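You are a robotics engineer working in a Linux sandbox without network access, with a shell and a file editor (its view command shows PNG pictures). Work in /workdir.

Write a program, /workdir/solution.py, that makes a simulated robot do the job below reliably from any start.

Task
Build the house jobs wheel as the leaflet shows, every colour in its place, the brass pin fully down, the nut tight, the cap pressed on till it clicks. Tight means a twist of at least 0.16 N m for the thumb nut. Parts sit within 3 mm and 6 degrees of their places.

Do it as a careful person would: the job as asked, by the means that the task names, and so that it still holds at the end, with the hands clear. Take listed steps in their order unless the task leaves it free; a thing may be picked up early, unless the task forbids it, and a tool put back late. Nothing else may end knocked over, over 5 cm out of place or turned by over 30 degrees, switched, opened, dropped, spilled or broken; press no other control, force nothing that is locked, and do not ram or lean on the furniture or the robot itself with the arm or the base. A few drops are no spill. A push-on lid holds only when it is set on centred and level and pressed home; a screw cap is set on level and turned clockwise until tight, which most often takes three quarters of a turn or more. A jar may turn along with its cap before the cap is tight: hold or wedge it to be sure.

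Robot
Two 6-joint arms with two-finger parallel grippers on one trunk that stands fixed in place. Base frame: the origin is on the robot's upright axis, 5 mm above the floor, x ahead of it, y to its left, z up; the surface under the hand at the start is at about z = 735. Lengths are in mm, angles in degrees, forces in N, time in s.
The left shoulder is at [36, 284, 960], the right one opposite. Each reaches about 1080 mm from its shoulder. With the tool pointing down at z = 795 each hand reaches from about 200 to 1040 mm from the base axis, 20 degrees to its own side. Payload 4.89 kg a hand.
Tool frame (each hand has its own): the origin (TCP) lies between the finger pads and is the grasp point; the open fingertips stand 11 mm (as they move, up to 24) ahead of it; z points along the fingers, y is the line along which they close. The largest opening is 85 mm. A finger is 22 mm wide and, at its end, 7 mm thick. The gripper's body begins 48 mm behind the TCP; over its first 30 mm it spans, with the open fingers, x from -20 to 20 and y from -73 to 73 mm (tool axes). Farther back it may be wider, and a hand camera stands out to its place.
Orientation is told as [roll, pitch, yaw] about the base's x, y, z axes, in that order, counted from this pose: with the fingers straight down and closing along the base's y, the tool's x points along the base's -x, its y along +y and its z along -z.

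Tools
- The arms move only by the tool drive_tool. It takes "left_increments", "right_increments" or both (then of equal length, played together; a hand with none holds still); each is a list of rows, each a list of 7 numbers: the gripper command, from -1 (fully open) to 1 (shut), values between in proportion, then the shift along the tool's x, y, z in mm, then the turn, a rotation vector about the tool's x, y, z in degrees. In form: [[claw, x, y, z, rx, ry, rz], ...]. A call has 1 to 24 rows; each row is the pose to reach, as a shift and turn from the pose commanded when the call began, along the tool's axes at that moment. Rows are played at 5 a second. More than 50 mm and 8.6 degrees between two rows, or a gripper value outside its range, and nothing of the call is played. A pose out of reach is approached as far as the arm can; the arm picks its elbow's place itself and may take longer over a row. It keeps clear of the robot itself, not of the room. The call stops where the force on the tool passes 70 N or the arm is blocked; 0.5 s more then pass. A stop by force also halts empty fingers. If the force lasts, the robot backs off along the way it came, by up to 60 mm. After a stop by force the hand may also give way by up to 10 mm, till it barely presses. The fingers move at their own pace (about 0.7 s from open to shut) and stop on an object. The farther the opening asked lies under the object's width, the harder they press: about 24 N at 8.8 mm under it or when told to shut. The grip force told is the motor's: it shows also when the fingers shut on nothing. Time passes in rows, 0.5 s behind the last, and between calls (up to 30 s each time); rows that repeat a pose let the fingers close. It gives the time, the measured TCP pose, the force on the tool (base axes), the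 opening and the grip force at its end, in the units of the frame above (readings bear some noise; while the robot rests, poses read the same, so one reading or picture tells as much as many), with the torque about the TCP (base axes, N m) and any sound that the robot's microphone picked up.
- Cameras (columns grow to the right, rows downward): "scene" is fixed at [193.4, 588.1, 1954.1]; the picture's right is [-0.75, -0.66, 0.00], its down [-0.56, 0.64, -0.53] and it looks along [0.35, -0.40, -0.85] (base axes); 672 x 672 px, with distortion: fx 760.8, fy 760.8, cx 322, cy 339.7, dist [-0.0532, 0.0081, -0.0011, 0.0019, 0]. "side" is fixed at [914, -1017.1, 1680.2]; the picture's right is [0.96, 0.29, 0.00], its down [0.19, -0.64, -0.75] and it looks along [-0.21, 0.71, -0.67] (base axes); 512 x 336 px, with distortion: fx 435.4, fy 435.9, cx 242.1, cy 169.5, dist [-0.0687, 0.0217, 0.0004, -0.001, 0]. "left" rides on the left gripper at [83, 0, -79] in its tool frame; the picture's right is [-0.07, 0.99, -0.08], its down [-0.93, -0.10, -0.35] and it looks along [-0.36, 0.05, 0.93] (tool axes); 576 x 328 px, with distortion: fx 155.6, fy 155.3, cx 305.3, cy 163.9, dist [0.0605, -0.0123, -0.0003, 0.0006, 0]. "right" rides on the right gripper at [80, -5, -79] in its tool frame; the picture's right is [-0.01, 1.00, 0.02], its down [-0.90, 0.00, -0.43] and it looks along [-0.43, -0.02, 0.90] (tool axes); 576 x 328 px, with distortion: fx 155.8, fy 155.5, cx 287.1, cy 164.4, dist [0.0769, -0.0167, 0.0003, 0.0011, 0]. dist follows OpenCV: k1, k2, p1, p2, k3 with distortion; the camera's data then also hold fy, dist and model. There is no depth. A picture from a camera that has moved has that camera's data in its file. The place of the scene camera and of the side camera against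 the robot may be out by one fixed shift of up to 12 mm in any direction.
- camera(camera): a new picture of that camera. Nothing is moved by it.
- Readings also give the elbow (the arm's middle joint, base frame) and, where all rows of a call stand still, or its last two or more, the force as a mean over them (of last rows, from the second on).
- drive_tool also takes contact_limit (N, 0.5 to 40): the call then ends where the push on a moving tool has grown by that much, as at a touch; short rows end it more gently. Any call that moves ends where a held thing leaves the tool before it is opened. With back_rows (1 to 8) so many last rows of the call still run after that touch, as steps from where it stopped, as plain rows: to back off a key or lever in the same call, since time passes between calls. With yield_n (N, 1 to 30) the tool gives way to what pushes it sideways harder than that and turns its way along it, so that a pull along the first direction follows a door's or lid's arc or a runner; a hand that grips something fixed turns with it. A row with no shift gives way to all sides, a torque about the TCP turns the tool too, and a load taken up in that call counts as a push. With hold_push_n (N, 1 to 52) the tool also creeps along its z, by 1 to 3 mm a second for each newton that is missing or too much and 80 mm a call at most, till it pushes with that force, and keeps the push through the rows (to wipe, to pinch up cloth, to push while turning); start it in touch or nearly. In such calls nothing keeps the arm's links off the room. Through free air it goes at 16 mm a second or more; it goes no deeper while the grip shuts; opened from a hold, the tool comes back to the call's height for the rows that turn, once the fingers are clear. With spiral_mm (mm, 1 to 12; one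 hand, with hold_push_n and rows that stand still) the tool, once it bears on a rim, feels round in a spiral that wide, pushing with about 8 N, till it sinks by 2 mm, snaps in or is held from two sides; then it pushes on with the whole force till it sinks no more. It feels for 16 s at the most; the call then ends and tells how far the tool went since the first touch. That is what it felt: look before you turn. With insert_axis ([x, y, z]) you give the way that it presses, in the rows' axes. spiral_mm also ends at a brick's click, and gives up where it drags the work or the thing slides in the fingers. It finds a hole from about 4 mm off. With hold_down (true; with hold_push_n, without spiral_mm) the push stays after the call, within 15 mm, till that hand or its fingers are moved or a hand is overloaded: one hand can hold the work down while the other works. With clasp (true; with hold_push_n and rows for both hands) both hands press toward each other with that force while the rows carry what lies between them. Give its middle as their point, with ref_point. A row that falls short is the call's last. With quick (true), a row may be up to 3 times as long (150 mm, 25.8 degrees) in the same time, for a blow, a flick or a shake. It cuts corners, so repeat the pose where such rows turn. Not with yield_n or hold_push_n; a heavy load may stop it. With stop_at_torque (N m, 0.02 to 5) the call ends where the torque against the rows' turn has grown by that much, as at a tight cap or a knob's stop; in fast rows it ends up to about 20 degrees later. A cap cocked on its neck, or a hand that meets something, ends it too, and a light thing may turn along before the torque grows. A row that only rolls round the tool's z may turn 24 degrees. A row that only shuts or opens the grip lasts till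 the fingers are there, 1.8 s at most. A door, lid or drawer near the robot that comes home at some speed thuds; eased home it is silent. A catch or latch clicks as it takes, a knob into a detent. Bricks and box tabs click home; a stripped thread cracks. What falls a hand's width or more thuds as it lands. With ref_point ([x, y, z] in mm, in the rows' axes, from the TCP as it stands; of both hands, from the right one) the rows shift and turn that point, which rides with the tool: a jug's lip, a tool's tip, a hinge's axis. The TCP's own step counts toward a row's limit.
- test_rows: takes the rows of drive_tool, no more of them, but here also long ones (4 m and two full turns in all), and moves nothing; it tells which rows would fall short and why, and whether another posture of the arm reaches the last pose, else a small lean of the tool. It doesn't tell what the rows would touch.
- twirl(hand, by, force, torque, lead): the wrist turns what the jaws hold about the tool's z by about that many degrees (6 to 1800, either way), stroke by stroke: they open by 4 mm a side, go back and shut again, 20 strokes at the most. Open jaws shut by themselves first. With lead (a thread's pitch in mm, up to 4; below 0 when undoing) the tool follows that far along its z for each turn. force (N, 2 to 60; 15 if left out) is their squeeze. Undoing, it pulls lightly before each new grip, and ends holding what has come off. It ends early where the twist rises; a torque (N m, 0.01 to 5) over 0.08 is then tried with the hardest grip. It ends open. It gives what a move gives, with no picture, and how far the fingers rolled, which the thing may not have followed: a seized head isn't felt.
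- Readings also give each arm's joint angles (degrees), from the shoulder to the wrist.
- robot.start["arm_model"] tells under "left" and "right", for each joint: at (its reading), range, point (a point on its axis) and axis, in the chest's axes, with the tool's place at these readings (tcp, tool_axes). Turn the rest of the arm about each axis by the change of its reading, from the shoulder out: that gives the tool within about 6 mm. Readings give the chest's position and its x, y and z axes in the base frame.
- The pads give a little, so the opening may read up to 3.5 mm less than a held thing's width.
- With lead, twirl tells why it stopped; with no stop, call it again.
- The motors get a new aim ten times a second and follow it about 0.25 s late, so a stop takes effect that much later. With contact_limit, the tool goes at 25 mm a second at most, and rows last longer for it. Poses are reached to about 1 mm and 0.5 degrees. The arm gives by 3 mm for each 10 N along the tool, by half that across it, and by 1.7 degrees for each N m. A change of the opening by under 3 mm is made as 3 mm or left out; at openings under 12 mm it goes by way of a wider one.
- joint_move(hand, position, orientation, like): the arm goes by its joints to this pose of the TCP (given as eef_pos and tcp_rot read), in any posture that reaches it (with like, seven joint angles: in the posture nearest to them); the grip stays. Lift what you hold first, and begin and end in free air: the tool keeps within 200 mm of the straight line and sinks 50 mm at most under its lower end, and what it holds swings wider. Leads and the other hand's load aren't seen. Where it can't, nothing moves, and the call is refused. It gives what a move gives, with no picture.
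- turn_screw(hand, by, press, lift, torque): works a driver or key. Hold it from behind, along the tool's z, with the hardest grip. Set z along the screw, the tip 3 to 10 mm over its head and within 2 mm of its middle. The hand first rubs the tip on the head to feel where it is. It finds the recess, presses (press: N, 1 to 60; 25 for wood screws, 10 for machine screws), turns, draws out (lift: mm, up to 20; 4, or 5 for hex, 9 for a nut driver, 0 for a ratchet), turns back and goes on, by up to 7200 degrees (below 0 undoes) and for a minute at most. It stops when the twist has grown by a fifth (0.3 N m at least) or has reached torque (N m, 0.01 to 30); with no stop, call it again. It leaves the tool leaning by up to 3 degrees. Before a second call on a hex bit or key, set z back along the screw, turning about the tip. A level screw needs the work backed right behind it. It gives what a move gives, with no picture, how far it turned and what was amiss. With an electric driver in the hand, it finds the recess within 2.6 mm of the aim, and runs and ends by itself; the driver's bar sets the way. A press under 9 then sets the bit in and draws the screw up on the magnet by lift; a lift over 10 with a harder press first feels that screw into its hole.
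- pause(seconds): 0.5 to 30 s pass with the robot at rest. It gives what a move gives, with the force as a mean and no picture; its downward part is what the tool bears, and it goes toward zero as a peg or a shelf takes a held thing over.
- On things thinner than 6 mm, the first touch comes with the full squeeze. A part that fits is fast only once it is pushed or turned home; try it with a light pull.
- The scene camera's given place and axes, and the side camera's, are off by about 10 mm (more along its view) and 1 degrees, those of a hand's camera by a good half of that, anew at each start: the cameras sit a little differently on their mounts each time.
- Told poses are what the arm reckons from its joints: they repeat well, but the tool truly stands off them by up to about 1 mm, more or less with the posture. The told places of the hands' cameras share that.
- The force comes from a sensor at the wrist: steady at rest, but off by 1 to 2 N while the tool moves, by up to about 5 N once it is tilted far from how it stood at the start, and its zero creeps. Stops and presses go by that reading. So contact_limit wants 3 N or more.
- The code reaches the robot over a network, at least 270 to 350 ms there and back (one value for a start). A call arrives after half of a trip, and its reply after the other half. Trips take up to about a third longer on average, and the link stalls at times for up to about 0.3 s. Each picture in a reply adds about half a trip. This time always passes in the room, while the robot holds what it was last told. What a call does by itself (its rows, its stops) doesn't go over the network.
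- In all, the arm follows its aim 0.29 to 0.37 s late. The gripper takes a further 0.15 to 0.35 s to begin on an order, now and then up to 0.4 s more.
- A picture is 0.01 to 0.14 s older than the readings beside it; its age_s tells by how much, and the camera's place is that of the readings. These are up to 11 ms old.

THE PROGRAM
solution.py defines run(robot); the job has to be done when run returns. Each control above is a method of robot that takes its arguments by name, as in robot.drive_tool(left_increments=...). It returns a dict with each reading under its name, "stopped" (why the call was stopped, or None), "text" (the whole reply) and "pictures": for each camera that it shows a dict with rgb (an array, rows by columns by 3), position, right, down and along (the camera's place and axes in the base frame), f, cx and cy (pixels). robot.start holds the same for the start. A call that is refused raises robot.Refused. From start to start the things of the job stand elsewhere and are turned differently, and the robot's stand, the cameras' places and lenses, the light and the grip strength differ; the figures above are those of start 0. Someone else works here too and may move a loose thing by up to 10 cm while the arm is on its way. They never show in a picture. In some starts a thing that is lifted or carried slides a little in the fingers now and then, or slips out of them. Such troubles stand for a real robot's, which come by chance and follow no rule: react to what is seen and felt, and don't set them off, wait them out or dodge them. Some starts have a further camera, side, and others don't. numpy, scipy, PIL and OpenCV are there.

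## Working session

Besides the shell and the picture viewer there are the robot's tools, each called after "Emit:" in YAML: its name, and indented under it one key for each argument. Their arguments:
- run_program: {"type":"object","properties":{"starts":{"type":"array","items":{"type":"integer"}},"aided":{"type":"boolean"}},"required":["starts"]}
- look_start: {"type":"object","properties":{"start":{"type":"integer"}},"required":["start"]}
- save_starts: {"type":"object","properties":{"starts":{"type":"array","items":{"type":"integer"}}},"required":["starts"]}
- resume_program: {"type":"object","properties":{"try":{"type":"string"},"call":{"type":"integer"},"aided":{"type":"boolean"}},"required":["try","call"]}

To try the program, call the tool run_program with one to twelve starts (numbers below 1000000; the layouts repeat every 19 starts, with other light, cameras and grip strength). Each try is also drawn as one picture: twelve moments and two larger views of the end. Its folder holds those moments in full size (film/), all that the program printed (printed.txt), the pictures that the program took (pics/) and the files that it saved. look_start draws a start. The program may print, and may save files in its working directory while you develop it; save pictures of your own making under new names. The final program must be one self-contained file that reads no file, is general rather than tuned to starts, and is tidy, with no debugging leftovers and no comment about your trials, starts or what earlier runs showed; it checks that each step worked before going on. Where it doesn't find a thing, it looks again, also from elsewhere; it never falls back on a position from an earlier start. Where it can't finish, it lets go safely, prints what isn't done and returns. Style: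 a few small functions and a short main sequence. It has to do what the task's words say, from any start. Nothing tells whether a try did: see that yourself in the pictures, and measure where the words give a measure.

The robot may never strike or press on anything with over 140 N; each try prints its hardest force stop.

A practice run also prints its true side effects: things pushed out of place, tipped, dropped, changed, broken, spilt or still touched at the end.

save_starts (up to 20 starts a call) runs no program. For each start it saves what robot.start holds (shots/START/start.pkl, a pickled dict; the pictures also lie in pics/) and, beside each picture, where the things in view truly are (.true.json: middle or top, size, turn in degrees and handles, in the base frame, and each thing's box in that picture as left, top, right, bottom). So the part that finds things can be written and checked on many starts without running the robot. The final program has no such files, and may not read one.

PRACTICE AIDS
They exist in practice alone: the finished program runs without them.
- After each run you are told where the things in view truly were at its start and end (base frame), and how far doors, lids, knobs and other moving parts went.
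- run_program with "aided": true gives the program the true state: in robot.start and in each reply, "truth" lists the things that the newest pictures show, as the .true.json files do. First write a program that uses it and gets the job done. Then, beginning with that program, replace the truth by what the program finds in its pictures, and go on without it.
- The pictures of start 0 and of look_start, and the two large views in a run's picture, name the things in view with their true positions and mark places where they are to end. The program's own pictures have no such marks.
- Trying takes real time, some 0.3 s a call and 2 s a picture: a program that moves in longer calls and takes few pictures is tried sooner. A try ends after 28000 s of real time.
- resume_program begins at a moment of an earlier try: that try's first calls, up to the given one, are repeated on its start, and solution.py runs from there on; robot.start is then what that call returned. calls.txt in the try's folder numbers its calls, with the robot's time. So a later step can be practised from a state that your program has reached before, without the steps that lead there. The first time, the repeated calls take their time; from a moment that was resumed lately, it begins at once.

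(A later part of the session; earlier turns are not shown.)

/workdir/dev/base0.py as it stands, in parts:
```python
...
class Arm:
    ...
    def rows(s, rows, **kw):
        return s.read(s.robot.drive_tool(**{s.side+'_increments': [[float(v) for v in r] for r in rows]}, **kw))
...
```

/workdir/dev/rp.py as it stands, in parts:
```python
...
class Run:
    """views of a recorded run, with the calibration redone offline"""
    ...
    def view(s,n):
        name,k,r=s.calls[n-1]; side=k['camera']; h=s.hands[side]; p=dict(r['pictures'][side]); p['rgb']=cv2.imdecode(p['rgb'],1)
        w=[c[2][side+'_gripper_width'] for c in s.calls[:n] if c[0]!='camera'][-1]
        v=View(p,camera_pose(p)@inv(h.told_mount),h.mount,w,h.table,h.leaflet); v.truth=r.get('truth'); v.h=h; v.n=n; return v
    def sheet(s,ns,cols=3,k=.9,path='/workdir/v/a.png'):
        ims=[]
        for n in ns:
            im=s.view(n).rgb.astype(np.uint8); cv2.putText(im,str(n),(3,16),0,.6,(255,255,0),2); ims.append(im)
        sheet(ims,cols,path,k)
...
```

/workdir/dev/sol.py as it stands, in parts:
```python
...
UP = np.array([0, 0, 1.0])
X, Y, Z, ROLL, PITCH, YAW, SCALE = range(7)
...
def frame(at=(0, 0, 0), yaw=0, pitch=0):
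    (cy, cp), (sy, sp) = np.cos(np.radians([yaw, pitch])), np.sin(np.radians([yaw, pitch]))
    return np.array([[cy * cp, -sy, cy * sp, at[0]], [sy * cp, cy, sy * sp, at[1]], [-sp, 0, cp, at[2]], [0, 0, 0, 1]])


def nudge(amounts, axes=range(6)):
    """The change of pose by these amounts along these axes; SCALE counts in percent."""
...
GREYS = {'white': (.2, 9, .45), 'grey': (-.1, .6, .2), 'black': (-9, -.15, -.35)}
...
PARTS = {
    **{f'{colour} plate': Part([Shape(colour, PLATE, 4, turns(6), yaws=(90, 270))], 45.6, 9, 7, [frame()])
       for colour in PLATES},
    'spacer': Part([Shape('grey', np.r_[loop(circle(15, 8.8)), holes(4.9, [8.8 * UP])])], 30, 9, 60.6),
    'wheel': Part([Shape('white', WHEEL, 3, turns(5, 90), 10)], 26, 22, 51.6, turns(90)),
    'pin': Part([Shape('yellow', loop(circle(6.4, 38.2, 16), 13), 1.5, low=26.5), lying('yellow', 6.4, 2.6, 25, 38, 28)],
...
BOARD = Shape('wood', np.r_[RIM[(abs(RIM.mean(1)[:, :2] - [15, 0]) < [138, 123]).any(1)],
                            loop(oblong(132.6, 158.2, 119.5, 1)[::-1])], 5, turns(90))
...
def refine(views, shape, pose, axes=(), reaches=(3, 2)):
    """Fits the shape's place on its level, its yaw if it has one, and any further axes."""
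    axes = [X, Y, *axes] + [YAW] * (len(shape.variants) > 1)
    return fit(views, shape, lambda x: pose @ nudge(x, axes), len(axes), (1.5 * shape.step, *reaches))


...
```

```bash
cd /workdir/dev; python - <<'E'
from rp import *
r=Run('011_start9'); print(np.array(r.calls[302][1]['right_increments']).round(1)); print([l for l in r.calls[302][2]['text'].split('\n') if not l.startswith(('left','chest'))])
for s in (0,2,4,5,9,21):
    r=Run('011_start%d'%s); print('==',s, 'grip', max(c[2].get('left_grip_force',0) for c in r.calls if c[0]!='camera'))
    cur=[]
    for l in r.log+['===== end']:
        if '=====' in l:
            if len(cur)>2: print(*cur)
            cur=['%-12s'%l.split('===== ')[1]]
        elif 'in hand' in l: x=re.findall(r'-?\d+\.?\d*',l); cur.append('(%s: %s %s w%s)'%(x[2],x[6],x[7],x[9][:4]))
        elif 'truth-held' in l and len(cur)<5: x=re.findall(r'-?\d+\.?\d*',l); cur.append('T %s tilt %s'%(' '.join(x[2:5]),x[9]))
E
```

```text
[[  0.4  -0.4  -0.1 -29.9   0.    0.   -0. ]
 [  0.4  -0.8  -0.1 -59.7   0.    0.   -0. ]
 [  0.4  -0.8  -0.1 -59.7  -0.    0.    0. ]
 [  0.4  -1.   -0.1 -75.    0.    0.   -0. ]
 [  0.4  -1.   -0.1 -75.   -0.    0.    0. ]]
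['clock: 601.2', 'right_eef_pos: [632.1, -86.2, 875.2]', 'right_tcp_rot: [0.0, -0.6, 32.7]', 'right_ft_force: [-0.1, 0.2, -0.2]', 'right_torque: [0.0, -0.03, -0.01]', 'right_gripper_width: 27.3', 'right_grip_force: 0.0', 'right_joint angles: [18.5, 30.4, 0.0, 92.1, 123.0, 89.9, -14.1]', 'right_elbow: [261.9, -345.2, 1327.2]', "right joints allow a turn about the tool's z of: [190.0, -160.0]"]
== 0 grip 24.5
teal plate   (1.: 0.74 0.99 w43.2) (0.93: 0.78 1. w43.2) (1.: -0.05 -0.03 w43.2) T -0.25 1.45 0.41 tilt 0
purple plate (1.: 0.96 1.02 w43.2) (0.91: 0.82 0.99 w43.2) (1.: 0.04 -0.03 w43.2) T -1.72 -1.08 0.23 tilt 0
orange plate (1.: 0.8 1.04 w43.2) (0.95: 1.02 1.14 w43.2) (1.: -0.17 -0.05 w43.2) T 0.58 -1.41 0.19 tilt 0
black plate  (0.91: 1.11 -1.29 w43.2) (0.91: 0.98 -1.18 w43.2) (1.: -0.06 0.02 w43.2) T -1.21 1.19 0.7 tilt 0
spacer       (1.: 0.99 -0.14 w27.2) (0.52: 0.67 -0.34 w27.2) (0.48: 0.7 -0.27 w27.2) T 0.1 0.11 0.97 tilt 0
wheel        (0.99: 0.42 -0.25 w23.6) (0.94: 0.42 -0.2 w23.6) (0.94: -0.06 -0.01 w23.6) T -0.4 -0.41 0.88 tilt 0
pin          (0.91: 0.63 -0.29 w12.8) (0.82: 0.75 -0.32 w12.8) (0.91: 0.62 -0.32 w12.8) T -0.61 0.68 0.33 tilt 1
washer       (1.: 0.98 -0.31 w22.9) (1.: 0.99 -0.39 w22.9) (1.: 0.9 -0.4 w22.9) T 0.23 0.52 0.28 tilt 0
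nut          (0.62: 1.4 -0.35 w26.5) (0.67: 1.27 -0.06 w26.5) (0.62: 1.2 -0.47 w26.5) T 0.14 -0.26 0.72 tilt 0
== 2 grip 43.1
teal plate   (1.: 0.47 1.56 w44.5) (0.93: 0.63 1.44 w44.5) (1.: -0.17 0.08 w44.5) T -1.43 1.12 1.06 tilt 0
purple plate (1.: 0.32 1.65 w44.5) (0.93: 0.36 1.7 w44.5) (1.: -0.02 -0.1 w44.5) T -0.56 -0.97 0.4 tilt 1
orange plate (1.: 0.07 -0.56 w44.5) (0.93: 0.16 -0.58 w44.5) (1.: -0.06 0.07 w44.5) T 0.66 1.34 0.34 tilt 0
black plate  (1.: -0.42 -0.51 w44.5) (0.86: -0.17 -0.48 w44.5) (1.: -0.08 -0.01 w44.5) T -0.35 0.94 0.68 tilt 0
spacer       (1.: -0.29 0.47 w28.9) (0.52: -0.35 0.16 w27.6) (0.68: -0.43 0.28 w27.6) T 0.15 0.21 0.25 tilt 0
wheel        (0.95: -0.06 0.3 w25.2) (0.93: -0.07 0.34 w25.2) (0.86: -0.07 -0.2 w25.2) T 0.13 -0.4 -0.53 tilt 0
pin          (0.78: -0.49 0.35 w13.3) (0.9: 0.48 0.95 w13.3) (0.78: -0.28 0.53 w13.3) T -0.01 -0.89 0.48 tilt 0
washer       (1.: -0.21 0.5 w24.7) (0.93: -0.39 0.76 w24.7) (1.: -0.2 0.16 w24.7) T 0.37 -0.43 0.54 tilt 0
nut          (0.62: -0.29 0.35 w25.2) (0.71: -0.45 0.3 w25.2) (0.75: -0.38 0.45 w25.2) T 0.19 -0.47 0.63 tilt 0
cap          (1.: -0.04 0.36 w14.3) (0.5: 0.07 0.44 w14.3) (0.38: -0.07 0.41 w14.3) T 0.43 -0.05 -0.03 tilt 0
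== 4 grip 23.1
purple plate (0.98: 0.62 1.04 w44.0) (0.91: 0.59 0.98 w44.0) (1.: -0.11 -0.05 w44.0) T -0.24 0.67 0.85 tilt 0
teal plate   (0.93: 0.29 1.16 w44.0) (0.89: 0.37 0.97 w44.0) (1.: -0.08 0.01 w44.0) T -0.99 -0.69 0.77 tilt 0
orange plate (0.89: 0.77 -1.39 w44.0) (0.89: 0.81 -1.58 w44.0) (0.98: 0.14 0.1 w44.0) T 2.42 1.18 0.31 tilt 0
black plate  (0.98: 0.97 0.94 w44.0) (0.87: 1.7 0.89 w44.0) (0.98: -0.68 -0.02 w44.0) T 3.4 -0.13 0.01 tilt 0
spacer       (0.95: 0.27 -0.02 w28.4) (0.5: 0.15 -0.12 w28.4) (0.45: 0.14 -0.11 w28.4) T 0.71 -0.77 -1. tilt 0
wheel        (1.: 0.2 -0.01 w23.2) (0.96: 0.21 -0.04 w23.2) (1.: -0.11 0.04 w23.2) T -0.19 -1.06 0.09 tilt 0
pin          (0.78: 0.54 0.33 w12.7) (0.67: 0.59 0.39 w12.7) (0.78: 0.63 0.31 w12.7) T 0.19 -2.05 -0.31 tilt 0
washer       (1.: 0.35 0.1 w24.8) (0.87: 0.58 -0.24 w24.8) (1.: 0.43 -0.02 w24.8) T 0.71 -0.43 -0.46 tilt 0
nut          (0.7: 1.74 -0.27 w25.2) (0.67: 1.24 -0.17 w25.2) (0.67: 1.83 -0.17 w25.2) T 0.36 -1.17 -0.36 tilt 1
== 5 grip 37.6
== 9 grip 27.1
teal plate   (1.: 0.13 1.54 w46.4) (0.82: 0.4 1.36 w46.4) (0.95: -0.16 0.11 w46.4) T -1.55 0.52 0.36 tilt 0
purple plate (0.98: -0.06 1.51 w46.4) (0.89: -0. 1.48 w46.4) (1.: -0.08 -0.01 w46.4) T -0.63 -1.22 0.18 tilt 0
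orange plate (0.98: 0.06 -0.68 w46.4) (0.91: 0.18 -0.72 w46.4) (0.96: -0.05 0. w46.4) T 0.31 0.19 -0.18 tilt 0
black plate  (0.98: 0.31 1.61 w46.4) (0.86: 0.45 1.51 w46.4) (0.91: -0.06 -0. w46.4) T 0.29 0.84 0.41 tilt 0
spacer       (0.91: 0.05 -0.05 w28.9) (0.55: -0.06 0.14 w28.4) (0.41: -0. 0.26 w28.4) T 0.14 -0.11 -1.39 tilt 0
wheel        (0.99: 0.27 0.17 w25.7) (0.46: 0.1 0.23 w24.8) (0.56: 0.1 0.19 w24.8) T -0.89 0.02 -1.48 tilt 0
pin          (0.8: -0.03 0.08 w13.5) (0.9: -0.03 0.17 w13.5) (0.8: 0.06 0.03 w13.5) T -0.22 -0.35 -0.72 tilt 1
washer       (1.: 0.62 0.1 w26.5) (1.: 0.61 0.07 w26.5) (1.: 0.62 0.05 w26.5) T -0.33 -0.17 -0.56 tilt 0
nut          (0.61: 0.31 -0.01 w26.5) (0.67: 0.26 0.17 w26.5) (0.68: 0.24 0.15 w26.5) T 0.17 0.29 -0.29 tilt 0
cap          (1.: 1. 0.02 w15.1) (0.7: 1.12 -0.06 w15.1) (0.44: 1.11 -0.12 w15.1) T -0.22 -0.18 -0.98 tilt 0
== 21 grip 21.5
teal plate   (1.: 0.68 0.85 w44.4) (0.9: 0.96 0.74 w44.4) (1.: -0.18 0.09 w44.4) T -0.96 0.22 0.35 tilt 0
purple plate (1.: 0.48 0.85 w44.4) (0.86: 0.58 0.75 w44.4) (1.: -0.2 0.13 w44.4) T -0.31 -0.61 0.12 tilt 0
orange plate (1.: 0.47 -1.18 w44.4) (0.93: 0.42 -1.16 w44.4) (1.: -0.03 0. w44.4) T 1.12 0.46 0.27 tilt 0
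black plate  (1.: 0.57 -1.29 w44.4) (0.83: 0.78 -1.3 w44.4) (0.98: 0.05 0.14 w44.4) T -1.2 1.25 0.05 tilt 0
spacer       (1.: 0.56 0.08 w28.7) (0.67: 0.14 -0.01 w28.7) (0.67: 0.21 0.15 w28.7) T -1.3 0.59 -0.12 tilt 0
wheel        (1.: 0.28 0.16 w25.2) (0.95: 0.24 0.15 w25.2) (0.96: -0.05 -0.05 w25.2) T -1.37 0.5 -0.5 tilt 0
pin          (0.8: 0.28 0.12 w13.3) (0.89: -0.2 0.72 w13.3) (0.8: 0.29 0.11 w13.3) T -1.28 0.98 0.35 tilt 0
washer       (1.: 0.47 0.16 w23.4) (0.93: 0.47 0.02 w23.4) (0.93: 0.46 0.12 w23.4) T -1.25 0.62 -0.14 tilt 0
nut          (0.58: 0.11 -0.05 w25.2) (0.67: 0.05 0.1 w25.2) (0.62: 0.06 0.04 w25.2) T -1.65 -0.16 -0.46 tilt 0
cap          (1.: 0.65 0.24 w14.3) (0.75: -2.36 0.09 w14.3) (0.44: -1.97 1.68 w14.3) T -0.82 0.48 -0.21 tilt 0
```

```bash
cd /workdir; grep -E "calibrated| board |sits" runs/011_start4/log.txt | head -12; cat > solution.py <<'E'
def run(robot):
    def d(rows,**k):
        r=robot.drive_tool(right_increments=rows,**k)
        print(len(rows),rows[-1],k,r['clock'],r['right_eef_pos'],r['right_ft_force'],[l for l in r['text'].split('\n') if not l.startswith(('left','right','chest','clock'))])
    z=lambda h,c=1:[c,0,0,h,0,0,0]
    d([z(0)]*8,hold_push_n=50,insert_axis=[0,0,1])
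    r=robot.pause(seconds=1); print(r['right_eef_pos'],r['right_ft_force'])
    d([z(0)]*2)
    d([z(-1)]*2)
    d([z(-5)]*2)
    d([z(0)]*8,hold_push_n=30)
    d([z(0)]*3,hold_push_n=1)
    d([z(-1)]*2)
    d([z(0)]*8,hold_push_n=30)
    d([z(0,.4)]*2)
    d([z(-30,.4)]*2)
E
```

```text
  15    28 calibrated 0.71 0.99 [649.61  61.94 761.79] -13.65 0.9599 [ 1.87  1.27  1.58  0.2   0.12 -0.28]
  48    92 calibrated 0.65 0.99 [648.42  61.15 761.08] -13.50 0.9738 [  1.35  -2.57 -12.27   0.3    0.65  -0.82]
  73   144 board [1.] [-0.1  -1.05  0.05]
  84   162 sits [0.92] [-0.13  0.23 -0.13]
  94   185 board [1.] [ 1.24  1.24 -0.02]
 105   202 sits [0.94] [-1.52  0.24  0.26]
 116   229 board [1.] [-1.29 -1.28  0.02]
 126   244 sits [0.95] [-1.15 -0.79  0.02]
 137   272 board [1.] [-0.64  0.91 -0.05]
 148   291 sits [0.87] [-2.67  0.27 -0.13]
 160   320 board [1.] [-0.25 -0.46 -0.02]
 169   335 sits [0.53] [-0.15  1.25 -0.  ]
```

Emit:
resume_program:
  try: "011_start9"
  call: 300

```text
start 9: the program ran to its end; ended at 615 s after 11 calls; force stops 0; side effects: the hand isn't clear of rw nut; picture: runs/012_start9/film.png
truly, at the start (base frame, mm): jobs board middle [646.0, -90.0, 770.0], turned -103.0 degrees; dishes plate middle [391.0, 108.0, 736.0], turned 7.0 degrees; bins plate middle [864.0, 203.0, 736.0], turned -73.0 degrees; hob plate middle [775.0, 156.0, 736.0], turned -106.0 degrees; alarms plate middle [633.0, 189.0, 736.0], turned -101.0 degrees; spacer middle [509.0, -563.0, 736.0], turned 4.0 degrees; rota wheel middle [696.0, -349.0, 743.0], turned -81.0 degrees; washer middle [846.0, -458.0, 734.0], turned 127.0 degrees; room peg middle [823.0, -544.0, 749.0], turned 25.0 degrees; room peg middle [543.0, -548.0, 749.0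], turned -107.0 degrees; room peg middle [661.0, -540.0, 749.0], turned 56.0 degrees; room peg middle [451.0, -276.0, 749.0], turned -67.0 degrees; stop pin middle [866.0, -400.0, 751.0], turned 23.0 degrees; thumb nut middle [719.0, -547.0, 739.0], turned -126.0 degrees; end cap middle [691.0, -518.0, 739.0], turned -24.0 degrees; peg holder middle [569.0, -410.0, 741.0], turned -76.0 degrees
truly, at the end (base frame, mm): jobs board middle [646.0, -90.0, 770.0], turned -103.0 degrees; dishes plate middle [722.0, -107.0, 751.0], turned -103.0 degrees; bins plate middle [611.0, -178.0, 751.0], turned 167.0 degrees; hob plate middle [539.0, -66.0, 751.0], turned 77.0 degrees; alarms plate middle [652.0, 5.0, 751.0], turned -12.0 degrees; spacer middle [631.0, -86.0, 751.0], turned 40.0 degrees; rota wheel middle [630.0, -86.0, 767.0], turned -14.0 degrees; washer middle [631.0, -86.0, 780.0], turned 160.0 degrees; room peg middle [823.0, -544.0, 749.0], turned 25.0 degrees; room peg middle [543.0, -548.0, 749.0], turned -107.0 degrees; room peg middle [661.0, -540.0, 749.0], turned 56.0 degrees; room peg middle [451.0, -276.0, 749.0], turned -67.0 degrees; stop pin middle [650.0, -118.0, 757.0], turned -8.0 degrees; thumb nut middle [631.0, -86.0, 791.0], turned 168.0 degrees; end cap middle [632.0, -87.0, 806.0], turned -4.0 degrees; peg holder middle [569.0, -410.0, 741.0], turned -76.0 degrees
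8 [1, 0, 0, 0, 0, 0, 0] {'hold_push_n': 50, 'insert_axis': [0, 0, 1]} 596.6 [631.5, -86.3, 822.6] [-13.0, -4.5, 48.8] []
[631.5, -86.3, 822.6] [-13.4, -4.3, 49.0]
2 [1, 0, 0, 0, 0, 0, 0] {} 599.8 [631.5, -86.3, 822.6] [-13.3, -4.6, 49.2] []
2 [1, 0, 0, -1, 0, 0, 0] {} 601.2 [631.6, -86.3, 822.6] [-13.3, -4.4, 49.2] []
2 [1, 0, 0, -5, 0, 0, 0] {} 602.5 [631.6, -86.3, 822.6] [-10.7, -3.3, 38.7] []
8 [1, 0, 0, 0, 0, 0, 0] {'hold_push_n': 30} 605.0 [631.6, -86.3, 822.6] [-8.3, -1.8, 29.8] []
3 [1, 0, 0, 0, 0, 0, 0] {'hold_push_n': 1} 606.6 [631.6, -86.4, 822.8] [0.6, -0.4, 1.3] ['heard: pop']
2 [1, 0, 0, -1, 0, 0, 0] {} 607.9 [631.5, -86.3, 822.8] [0.6, 0.2, -2.4] ['heard: snap']
8 [1, 0, 0, 0, 0, 0, 0] {'hold_push_n': 30} 610.5 [631.6, -86.3, 822.6] [-9.9, -2.2, 28.4] []
2 [0.4, 0, 0, 0, 0, 0, 0] {} 613.2 [632.1, -86.5, 822.6] [0.4, 0.2, 0.3] []
2 [0.4, 0, 0, -30, 0, 0, 0] {} 614.7 [632.2, -86.3, 839.0] [0.2, 0.2, -0.1] []
```

```bash
cd /workdir/dev; grep -A3 "contact_limit" ../runs/011_start4/log.txt | grep -B2 -m1 stop_at | cut -c1-170; cat > t21.py <<'E'
from rp import *
import sol
old=sol.tint
cases=[]
for s in (0,2,4,9,21):
    r=Run('011_start%d'%s); name=None
    for l in r.log:
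        if '=====' in l: name=l.split('===== ')[1]
        if name in('spacer','wheel') and ' sits ' in l:
            v=r.view(int(l.split()[0])); b=refine([v],BOARD,v.h.board)[0]; cases.append((name+' sits',v,PARTS[name].shapes[0],b@frame(9*UP*(name=='wheel'))))
        if name in('spacer','wheel','cap') and ' seek ' in l:
            v=r.view(int(l.split()[0])); t=[t for t in v.truth if t['name']=={'spacer':'spacer','wheel':'rota wheel','cap':'end cap'}[name]][0]
            cases.append((name+' table',v,PARTS[name].shapes[0],frame([*t['centre'][:2],v.h.table],t['yaw'])@nudge([v.h.scale*100-100],[SCALE])))
        if name in('wheel','cap') and 'truth-held' in l:
            v=r.view(int(l.split()[0])); t=[t for t in v.truth if t['name']=={'wheel':'rota wheel','cap':'end cap'}[name]][0]
            cases.append((name+' hover',v,PARTS[name].shapes[0],frame(t['centre']-UP*PARTS[name].height/2*v.h.scale,t['yaw'])@nudge([v.h.scale*100-100],[SCALE])))
for w in ((1/3,1/3,1/3),(0,.3,.7),(0,0,1),(-.5,.3,1.2),(-1,.4,1.6)):
    sol.tint=lambda c: np.array(w)/GREYS[c][2] if c in('grey','white') else old(c)
    print(w)
    for k in sorted({c[0] for c in cases}):
        o=[(refine([v],sh,p),p) for n,v,sh,p in cases if n==k]
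        print('  %-13s'%k,np.array([a[1][0] for a,p in o]),np.array([norm((a[0]-p)[:2,3]) for a,p in o]))
E
OMP_NUM_THREADS=1 python t21.py
```

```text
 248   480   truth-part [-0.29 -0.69 -1.22] [649.0, 61.0, 810.0] yaw 10.00 tilt 0 [[663.0, 57.0, -104.0]]
 252   490     > r {'contact_limit': 4} [649.6, 62.0, 831.1] F [0.0, -0.8, 0.9] Tz 0.00 w 37.90 
 254   496     > r {'stop_at_torque': 0.25} [649.4, 61.7, 830.6] F [0.3, -0.2, 0.5] Tz 0.04 w 26.70 
(0.3333333333333333, 0.3333333333333333, 0.3333333333333333)
  cap hover     [0.38 0.4  0.5 ] [0.69 3.35 1.8 ]
  cap table     [1. 1. 1.] [0.32 0.74 1.11]
  spacer sits   [0.59 0.47 0.53 0.53 0.53] [0.98 0.32 0.73 0.67 1.04]
  spacer table  [1. 1. 1. 1. 1.] [0.24 0.43 0.61 0.36 1.25]
  wheel hover   [0.99 0.96 0.99 0.71 0.94] [0.47 0.42 1.14 0.81 1.48]
  wheel sits    [1.   1.   0.97 1.   0.49] [ 0.3   0.22  0.8   0.37 10.77]
  wheel table   [1.   1.   0.99 1.   1.  ] [0.12 1.21 0.59 0.1  1.54]
(0, 0.3, 0.7)
  cap hover     [0.38 0.5  0.44] [0.69 3.28 4.3 ]
  cap table     [1. 1. 1.] [0.3  0.74 1.11]
  spacer sits   [0.72 0.59 0.56 0.62 0.75] [1.04 0.12 0.81 0.76 1.05]
  spacer table  [1. 1. 1. 1. 1.] [0.24 0.42 0.63 0.36 1.25]
  wheel hover   [0.99 0.96 0.99 0.71 0.94] [0.48 0.43 1.13 0.82 1.48]
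  wheel sits    [0.99 1.   0.97 1.   0.21] [0.29 0.22 0.81 0.37 5.24]
  wheel table   [1.   1.   0.99 1.   1.  ] [0.13 1.21 0.59 0.1  1.54]
(0, 0, 1)
  cap hover     [0.38 0.27 0.33] [0.72 1.63 2.93]
  cap table     [1. 1. 1.] [0.31 0.75 1.11]
  spacer sits   [0.81 0.62 0.69 0.66 0.81] [0.44 0.16 0.41 0.66 1.07]
  spacer table  [1. 1. 1. 1. 1.] [0.24 0.42 0.63 0.36 1.25]
  wheel hover   [0.99 0.97 0.99 0.71 0.94] [0.48 0.42 1.13 0.82 1.48]
  wheel sits    [0.99 1.   0.97 1.   0.18] [0.29 0.22 0.81 0.37 3.75]
  wheel table   [1.   1.   0.99 1.   1.  ] [0.13 1.22 0.59 0.1  1.54]
(-0.5, 0.3, 1.2)
  cap hover     [0.38 0.3  0.5 ] [0.72 4.49 1.87]
  cap table     [1. 1. 1.] [0.28 0.76 1.13]
  spacer sits   [0.84 0.72 0.81 0.75 0.81] [0.58 0.18 0.41 0.57 1.07]
  spacer table  [1. 1. 1. 1. 1.] [0.24 0.42 0.65 0.36 1.24]
  wheel hover   [0.99 0.97 0.99 0.71 0.94] [0.48 0.43 1.12 0.82 1.49]
  wheel sits    [0.99 1.   0.97 1.   0.25] [0.29 0.22 0.81 0.38 4.25]
  wheel table   [1.   1.   0.99 1.   1.  ] [0.13 1.22 0.59 0.1  1.54]
(-1, 0.4, 1.6)
  cap hover     [0.38 0.4  0.5 ] [0.73 4.24 1.49]
  cap table     [1. 1. 1.] [0.27 0.77 1.12]
  spacer sits   [0.84 0.81 0.91 0.84 0.84] [0.56 0.41 0.2  0.44 1.12]
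  spacer table  [1. 1. 1. 1. 1.] [0.24 0.41 0.65 0.36 1.24]
  wheel hover   [0.99 0.97 0.99 0.69 0.92] [0.48 0.43 1.12 0.82 1.49]
  wheel sits    [0.99 1.   0.97 1.   0.26] [0.28 0.22 0.81 0.39 4.9 ]
  wheel table   [1.   1.   0.99 1.   1.  ] [0.13 1.22 0.59 0.1  1.54]
```

```bash
cd /workdir/dev; grep -E " sits | wheel \[" ../runs/011_start{9,21,2}/log.txt | cut -c18-90 | awk 'NR%1==0' | grep -v "^$" | head -40 | paste - - ; python - <<'E'
from rp import *
ims=[]
for s in (9,21):
    r=Run('011_start%d'%s); name=None
    for l in r.log:
        if '=====' in l: name=l.split('===== ')[1]
        if (name in('wheel','cap') and 'truth-held' in l) or (name=='wheel' and ' sits ' in l): ims.append(r.view(int(l.split()[0])).rgb)
sheet(ims,3)
E
```

```text
9/log.txt:  81   148 sits [0.95] [-0.37 -0.05 -0.1 ]	9/log.txt: 100   186 sits [0.95] [ 0.43 -0.22  0.35]
9/log.txt: 120   223 sits [0.97] [ 0.48 -0.09 -0.08]	9/log.txt: 140   264 sits [0.89] [-0.52  0.03 -0.13]
9/log.txt: 161   306 sits [0.53] [ 0.29 -0.6   0.  ]	9/log.txt: 180   340 sits [1.] [ 0.   -0.09 -8.18]
9/log.txt: 190   363 wheel [1.] [-0.66  0.02 -8.1 ]	9/log.txt: 201   383 sits [1.] [-1.16 -0.1   0.  ]
9/log.txt: 220   418 sits [0.88] [ 0.71  0.5  -0.  ]	9/log.txt: 239   450 sits [0.75] [-1.12 -0.88 -0.  ]
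21/log.txt:  81   144 sits [0.95] [-0.17  0.57  0.03]	21/log.txt: 101   183 sits [0.92] [-1.33  0.13 -0.16]
21/log.txt: 121   221 sits [1.] [-2.1  -0.31 -0.13]	21/log.txt: 140   255 sits [0.77] [-0.11 -0.22 -0.28]
21/log.txt: 162   305 sits [0.53] [-0.55 -3.67  0.  ]	21/log.txt: 181   337 sits [1.] [0.5  0.17 0.46]
21/log.txt: 191   356 wheel [0.99] [0.08 0.04 0.46]	21/log.txt: 201   371 sits [1.] [-0.31  0.79 -0.  ]
21/log.txt: 220   403 sits [0.96] [0.36 0.22 0.  ]	21/log.txt: 239   432 sits [0.81] [-0.11 -0.03 -0.  ]
2/log.txt:  82   154 sits [0.95] [-1.46  0.38 -0.17]	2/log.txt: 102   193 sits [0.95] [-4.47  0.15  0.06]
2/log.txt: 122   232 sits [1.] [-0.84 -0.66 -0.13]	2/log.txt: 141   268 sits [0.85] [0.1  0.28 0.05]
2/log.txt: 161   310 sits [0.47] [ 0.31 -0.11  0.  ]	2/log.txt: 180   344 sits [1.] [ 0.49 -0.49  0.12]
2/log.txt: 190   363 wheel [0.98] [-0.2  -0.1   0.27]	2/log.txt: 199   377 sits [1.] [-0.16  0.14  0.  ]
2/log.txt: 231   431 sits [0.92] [ 0.59  0.38 -0.  ]	2/log.txt: 250   461 sits [0.78] [ 0.13 -0.04 -0.  ]
```

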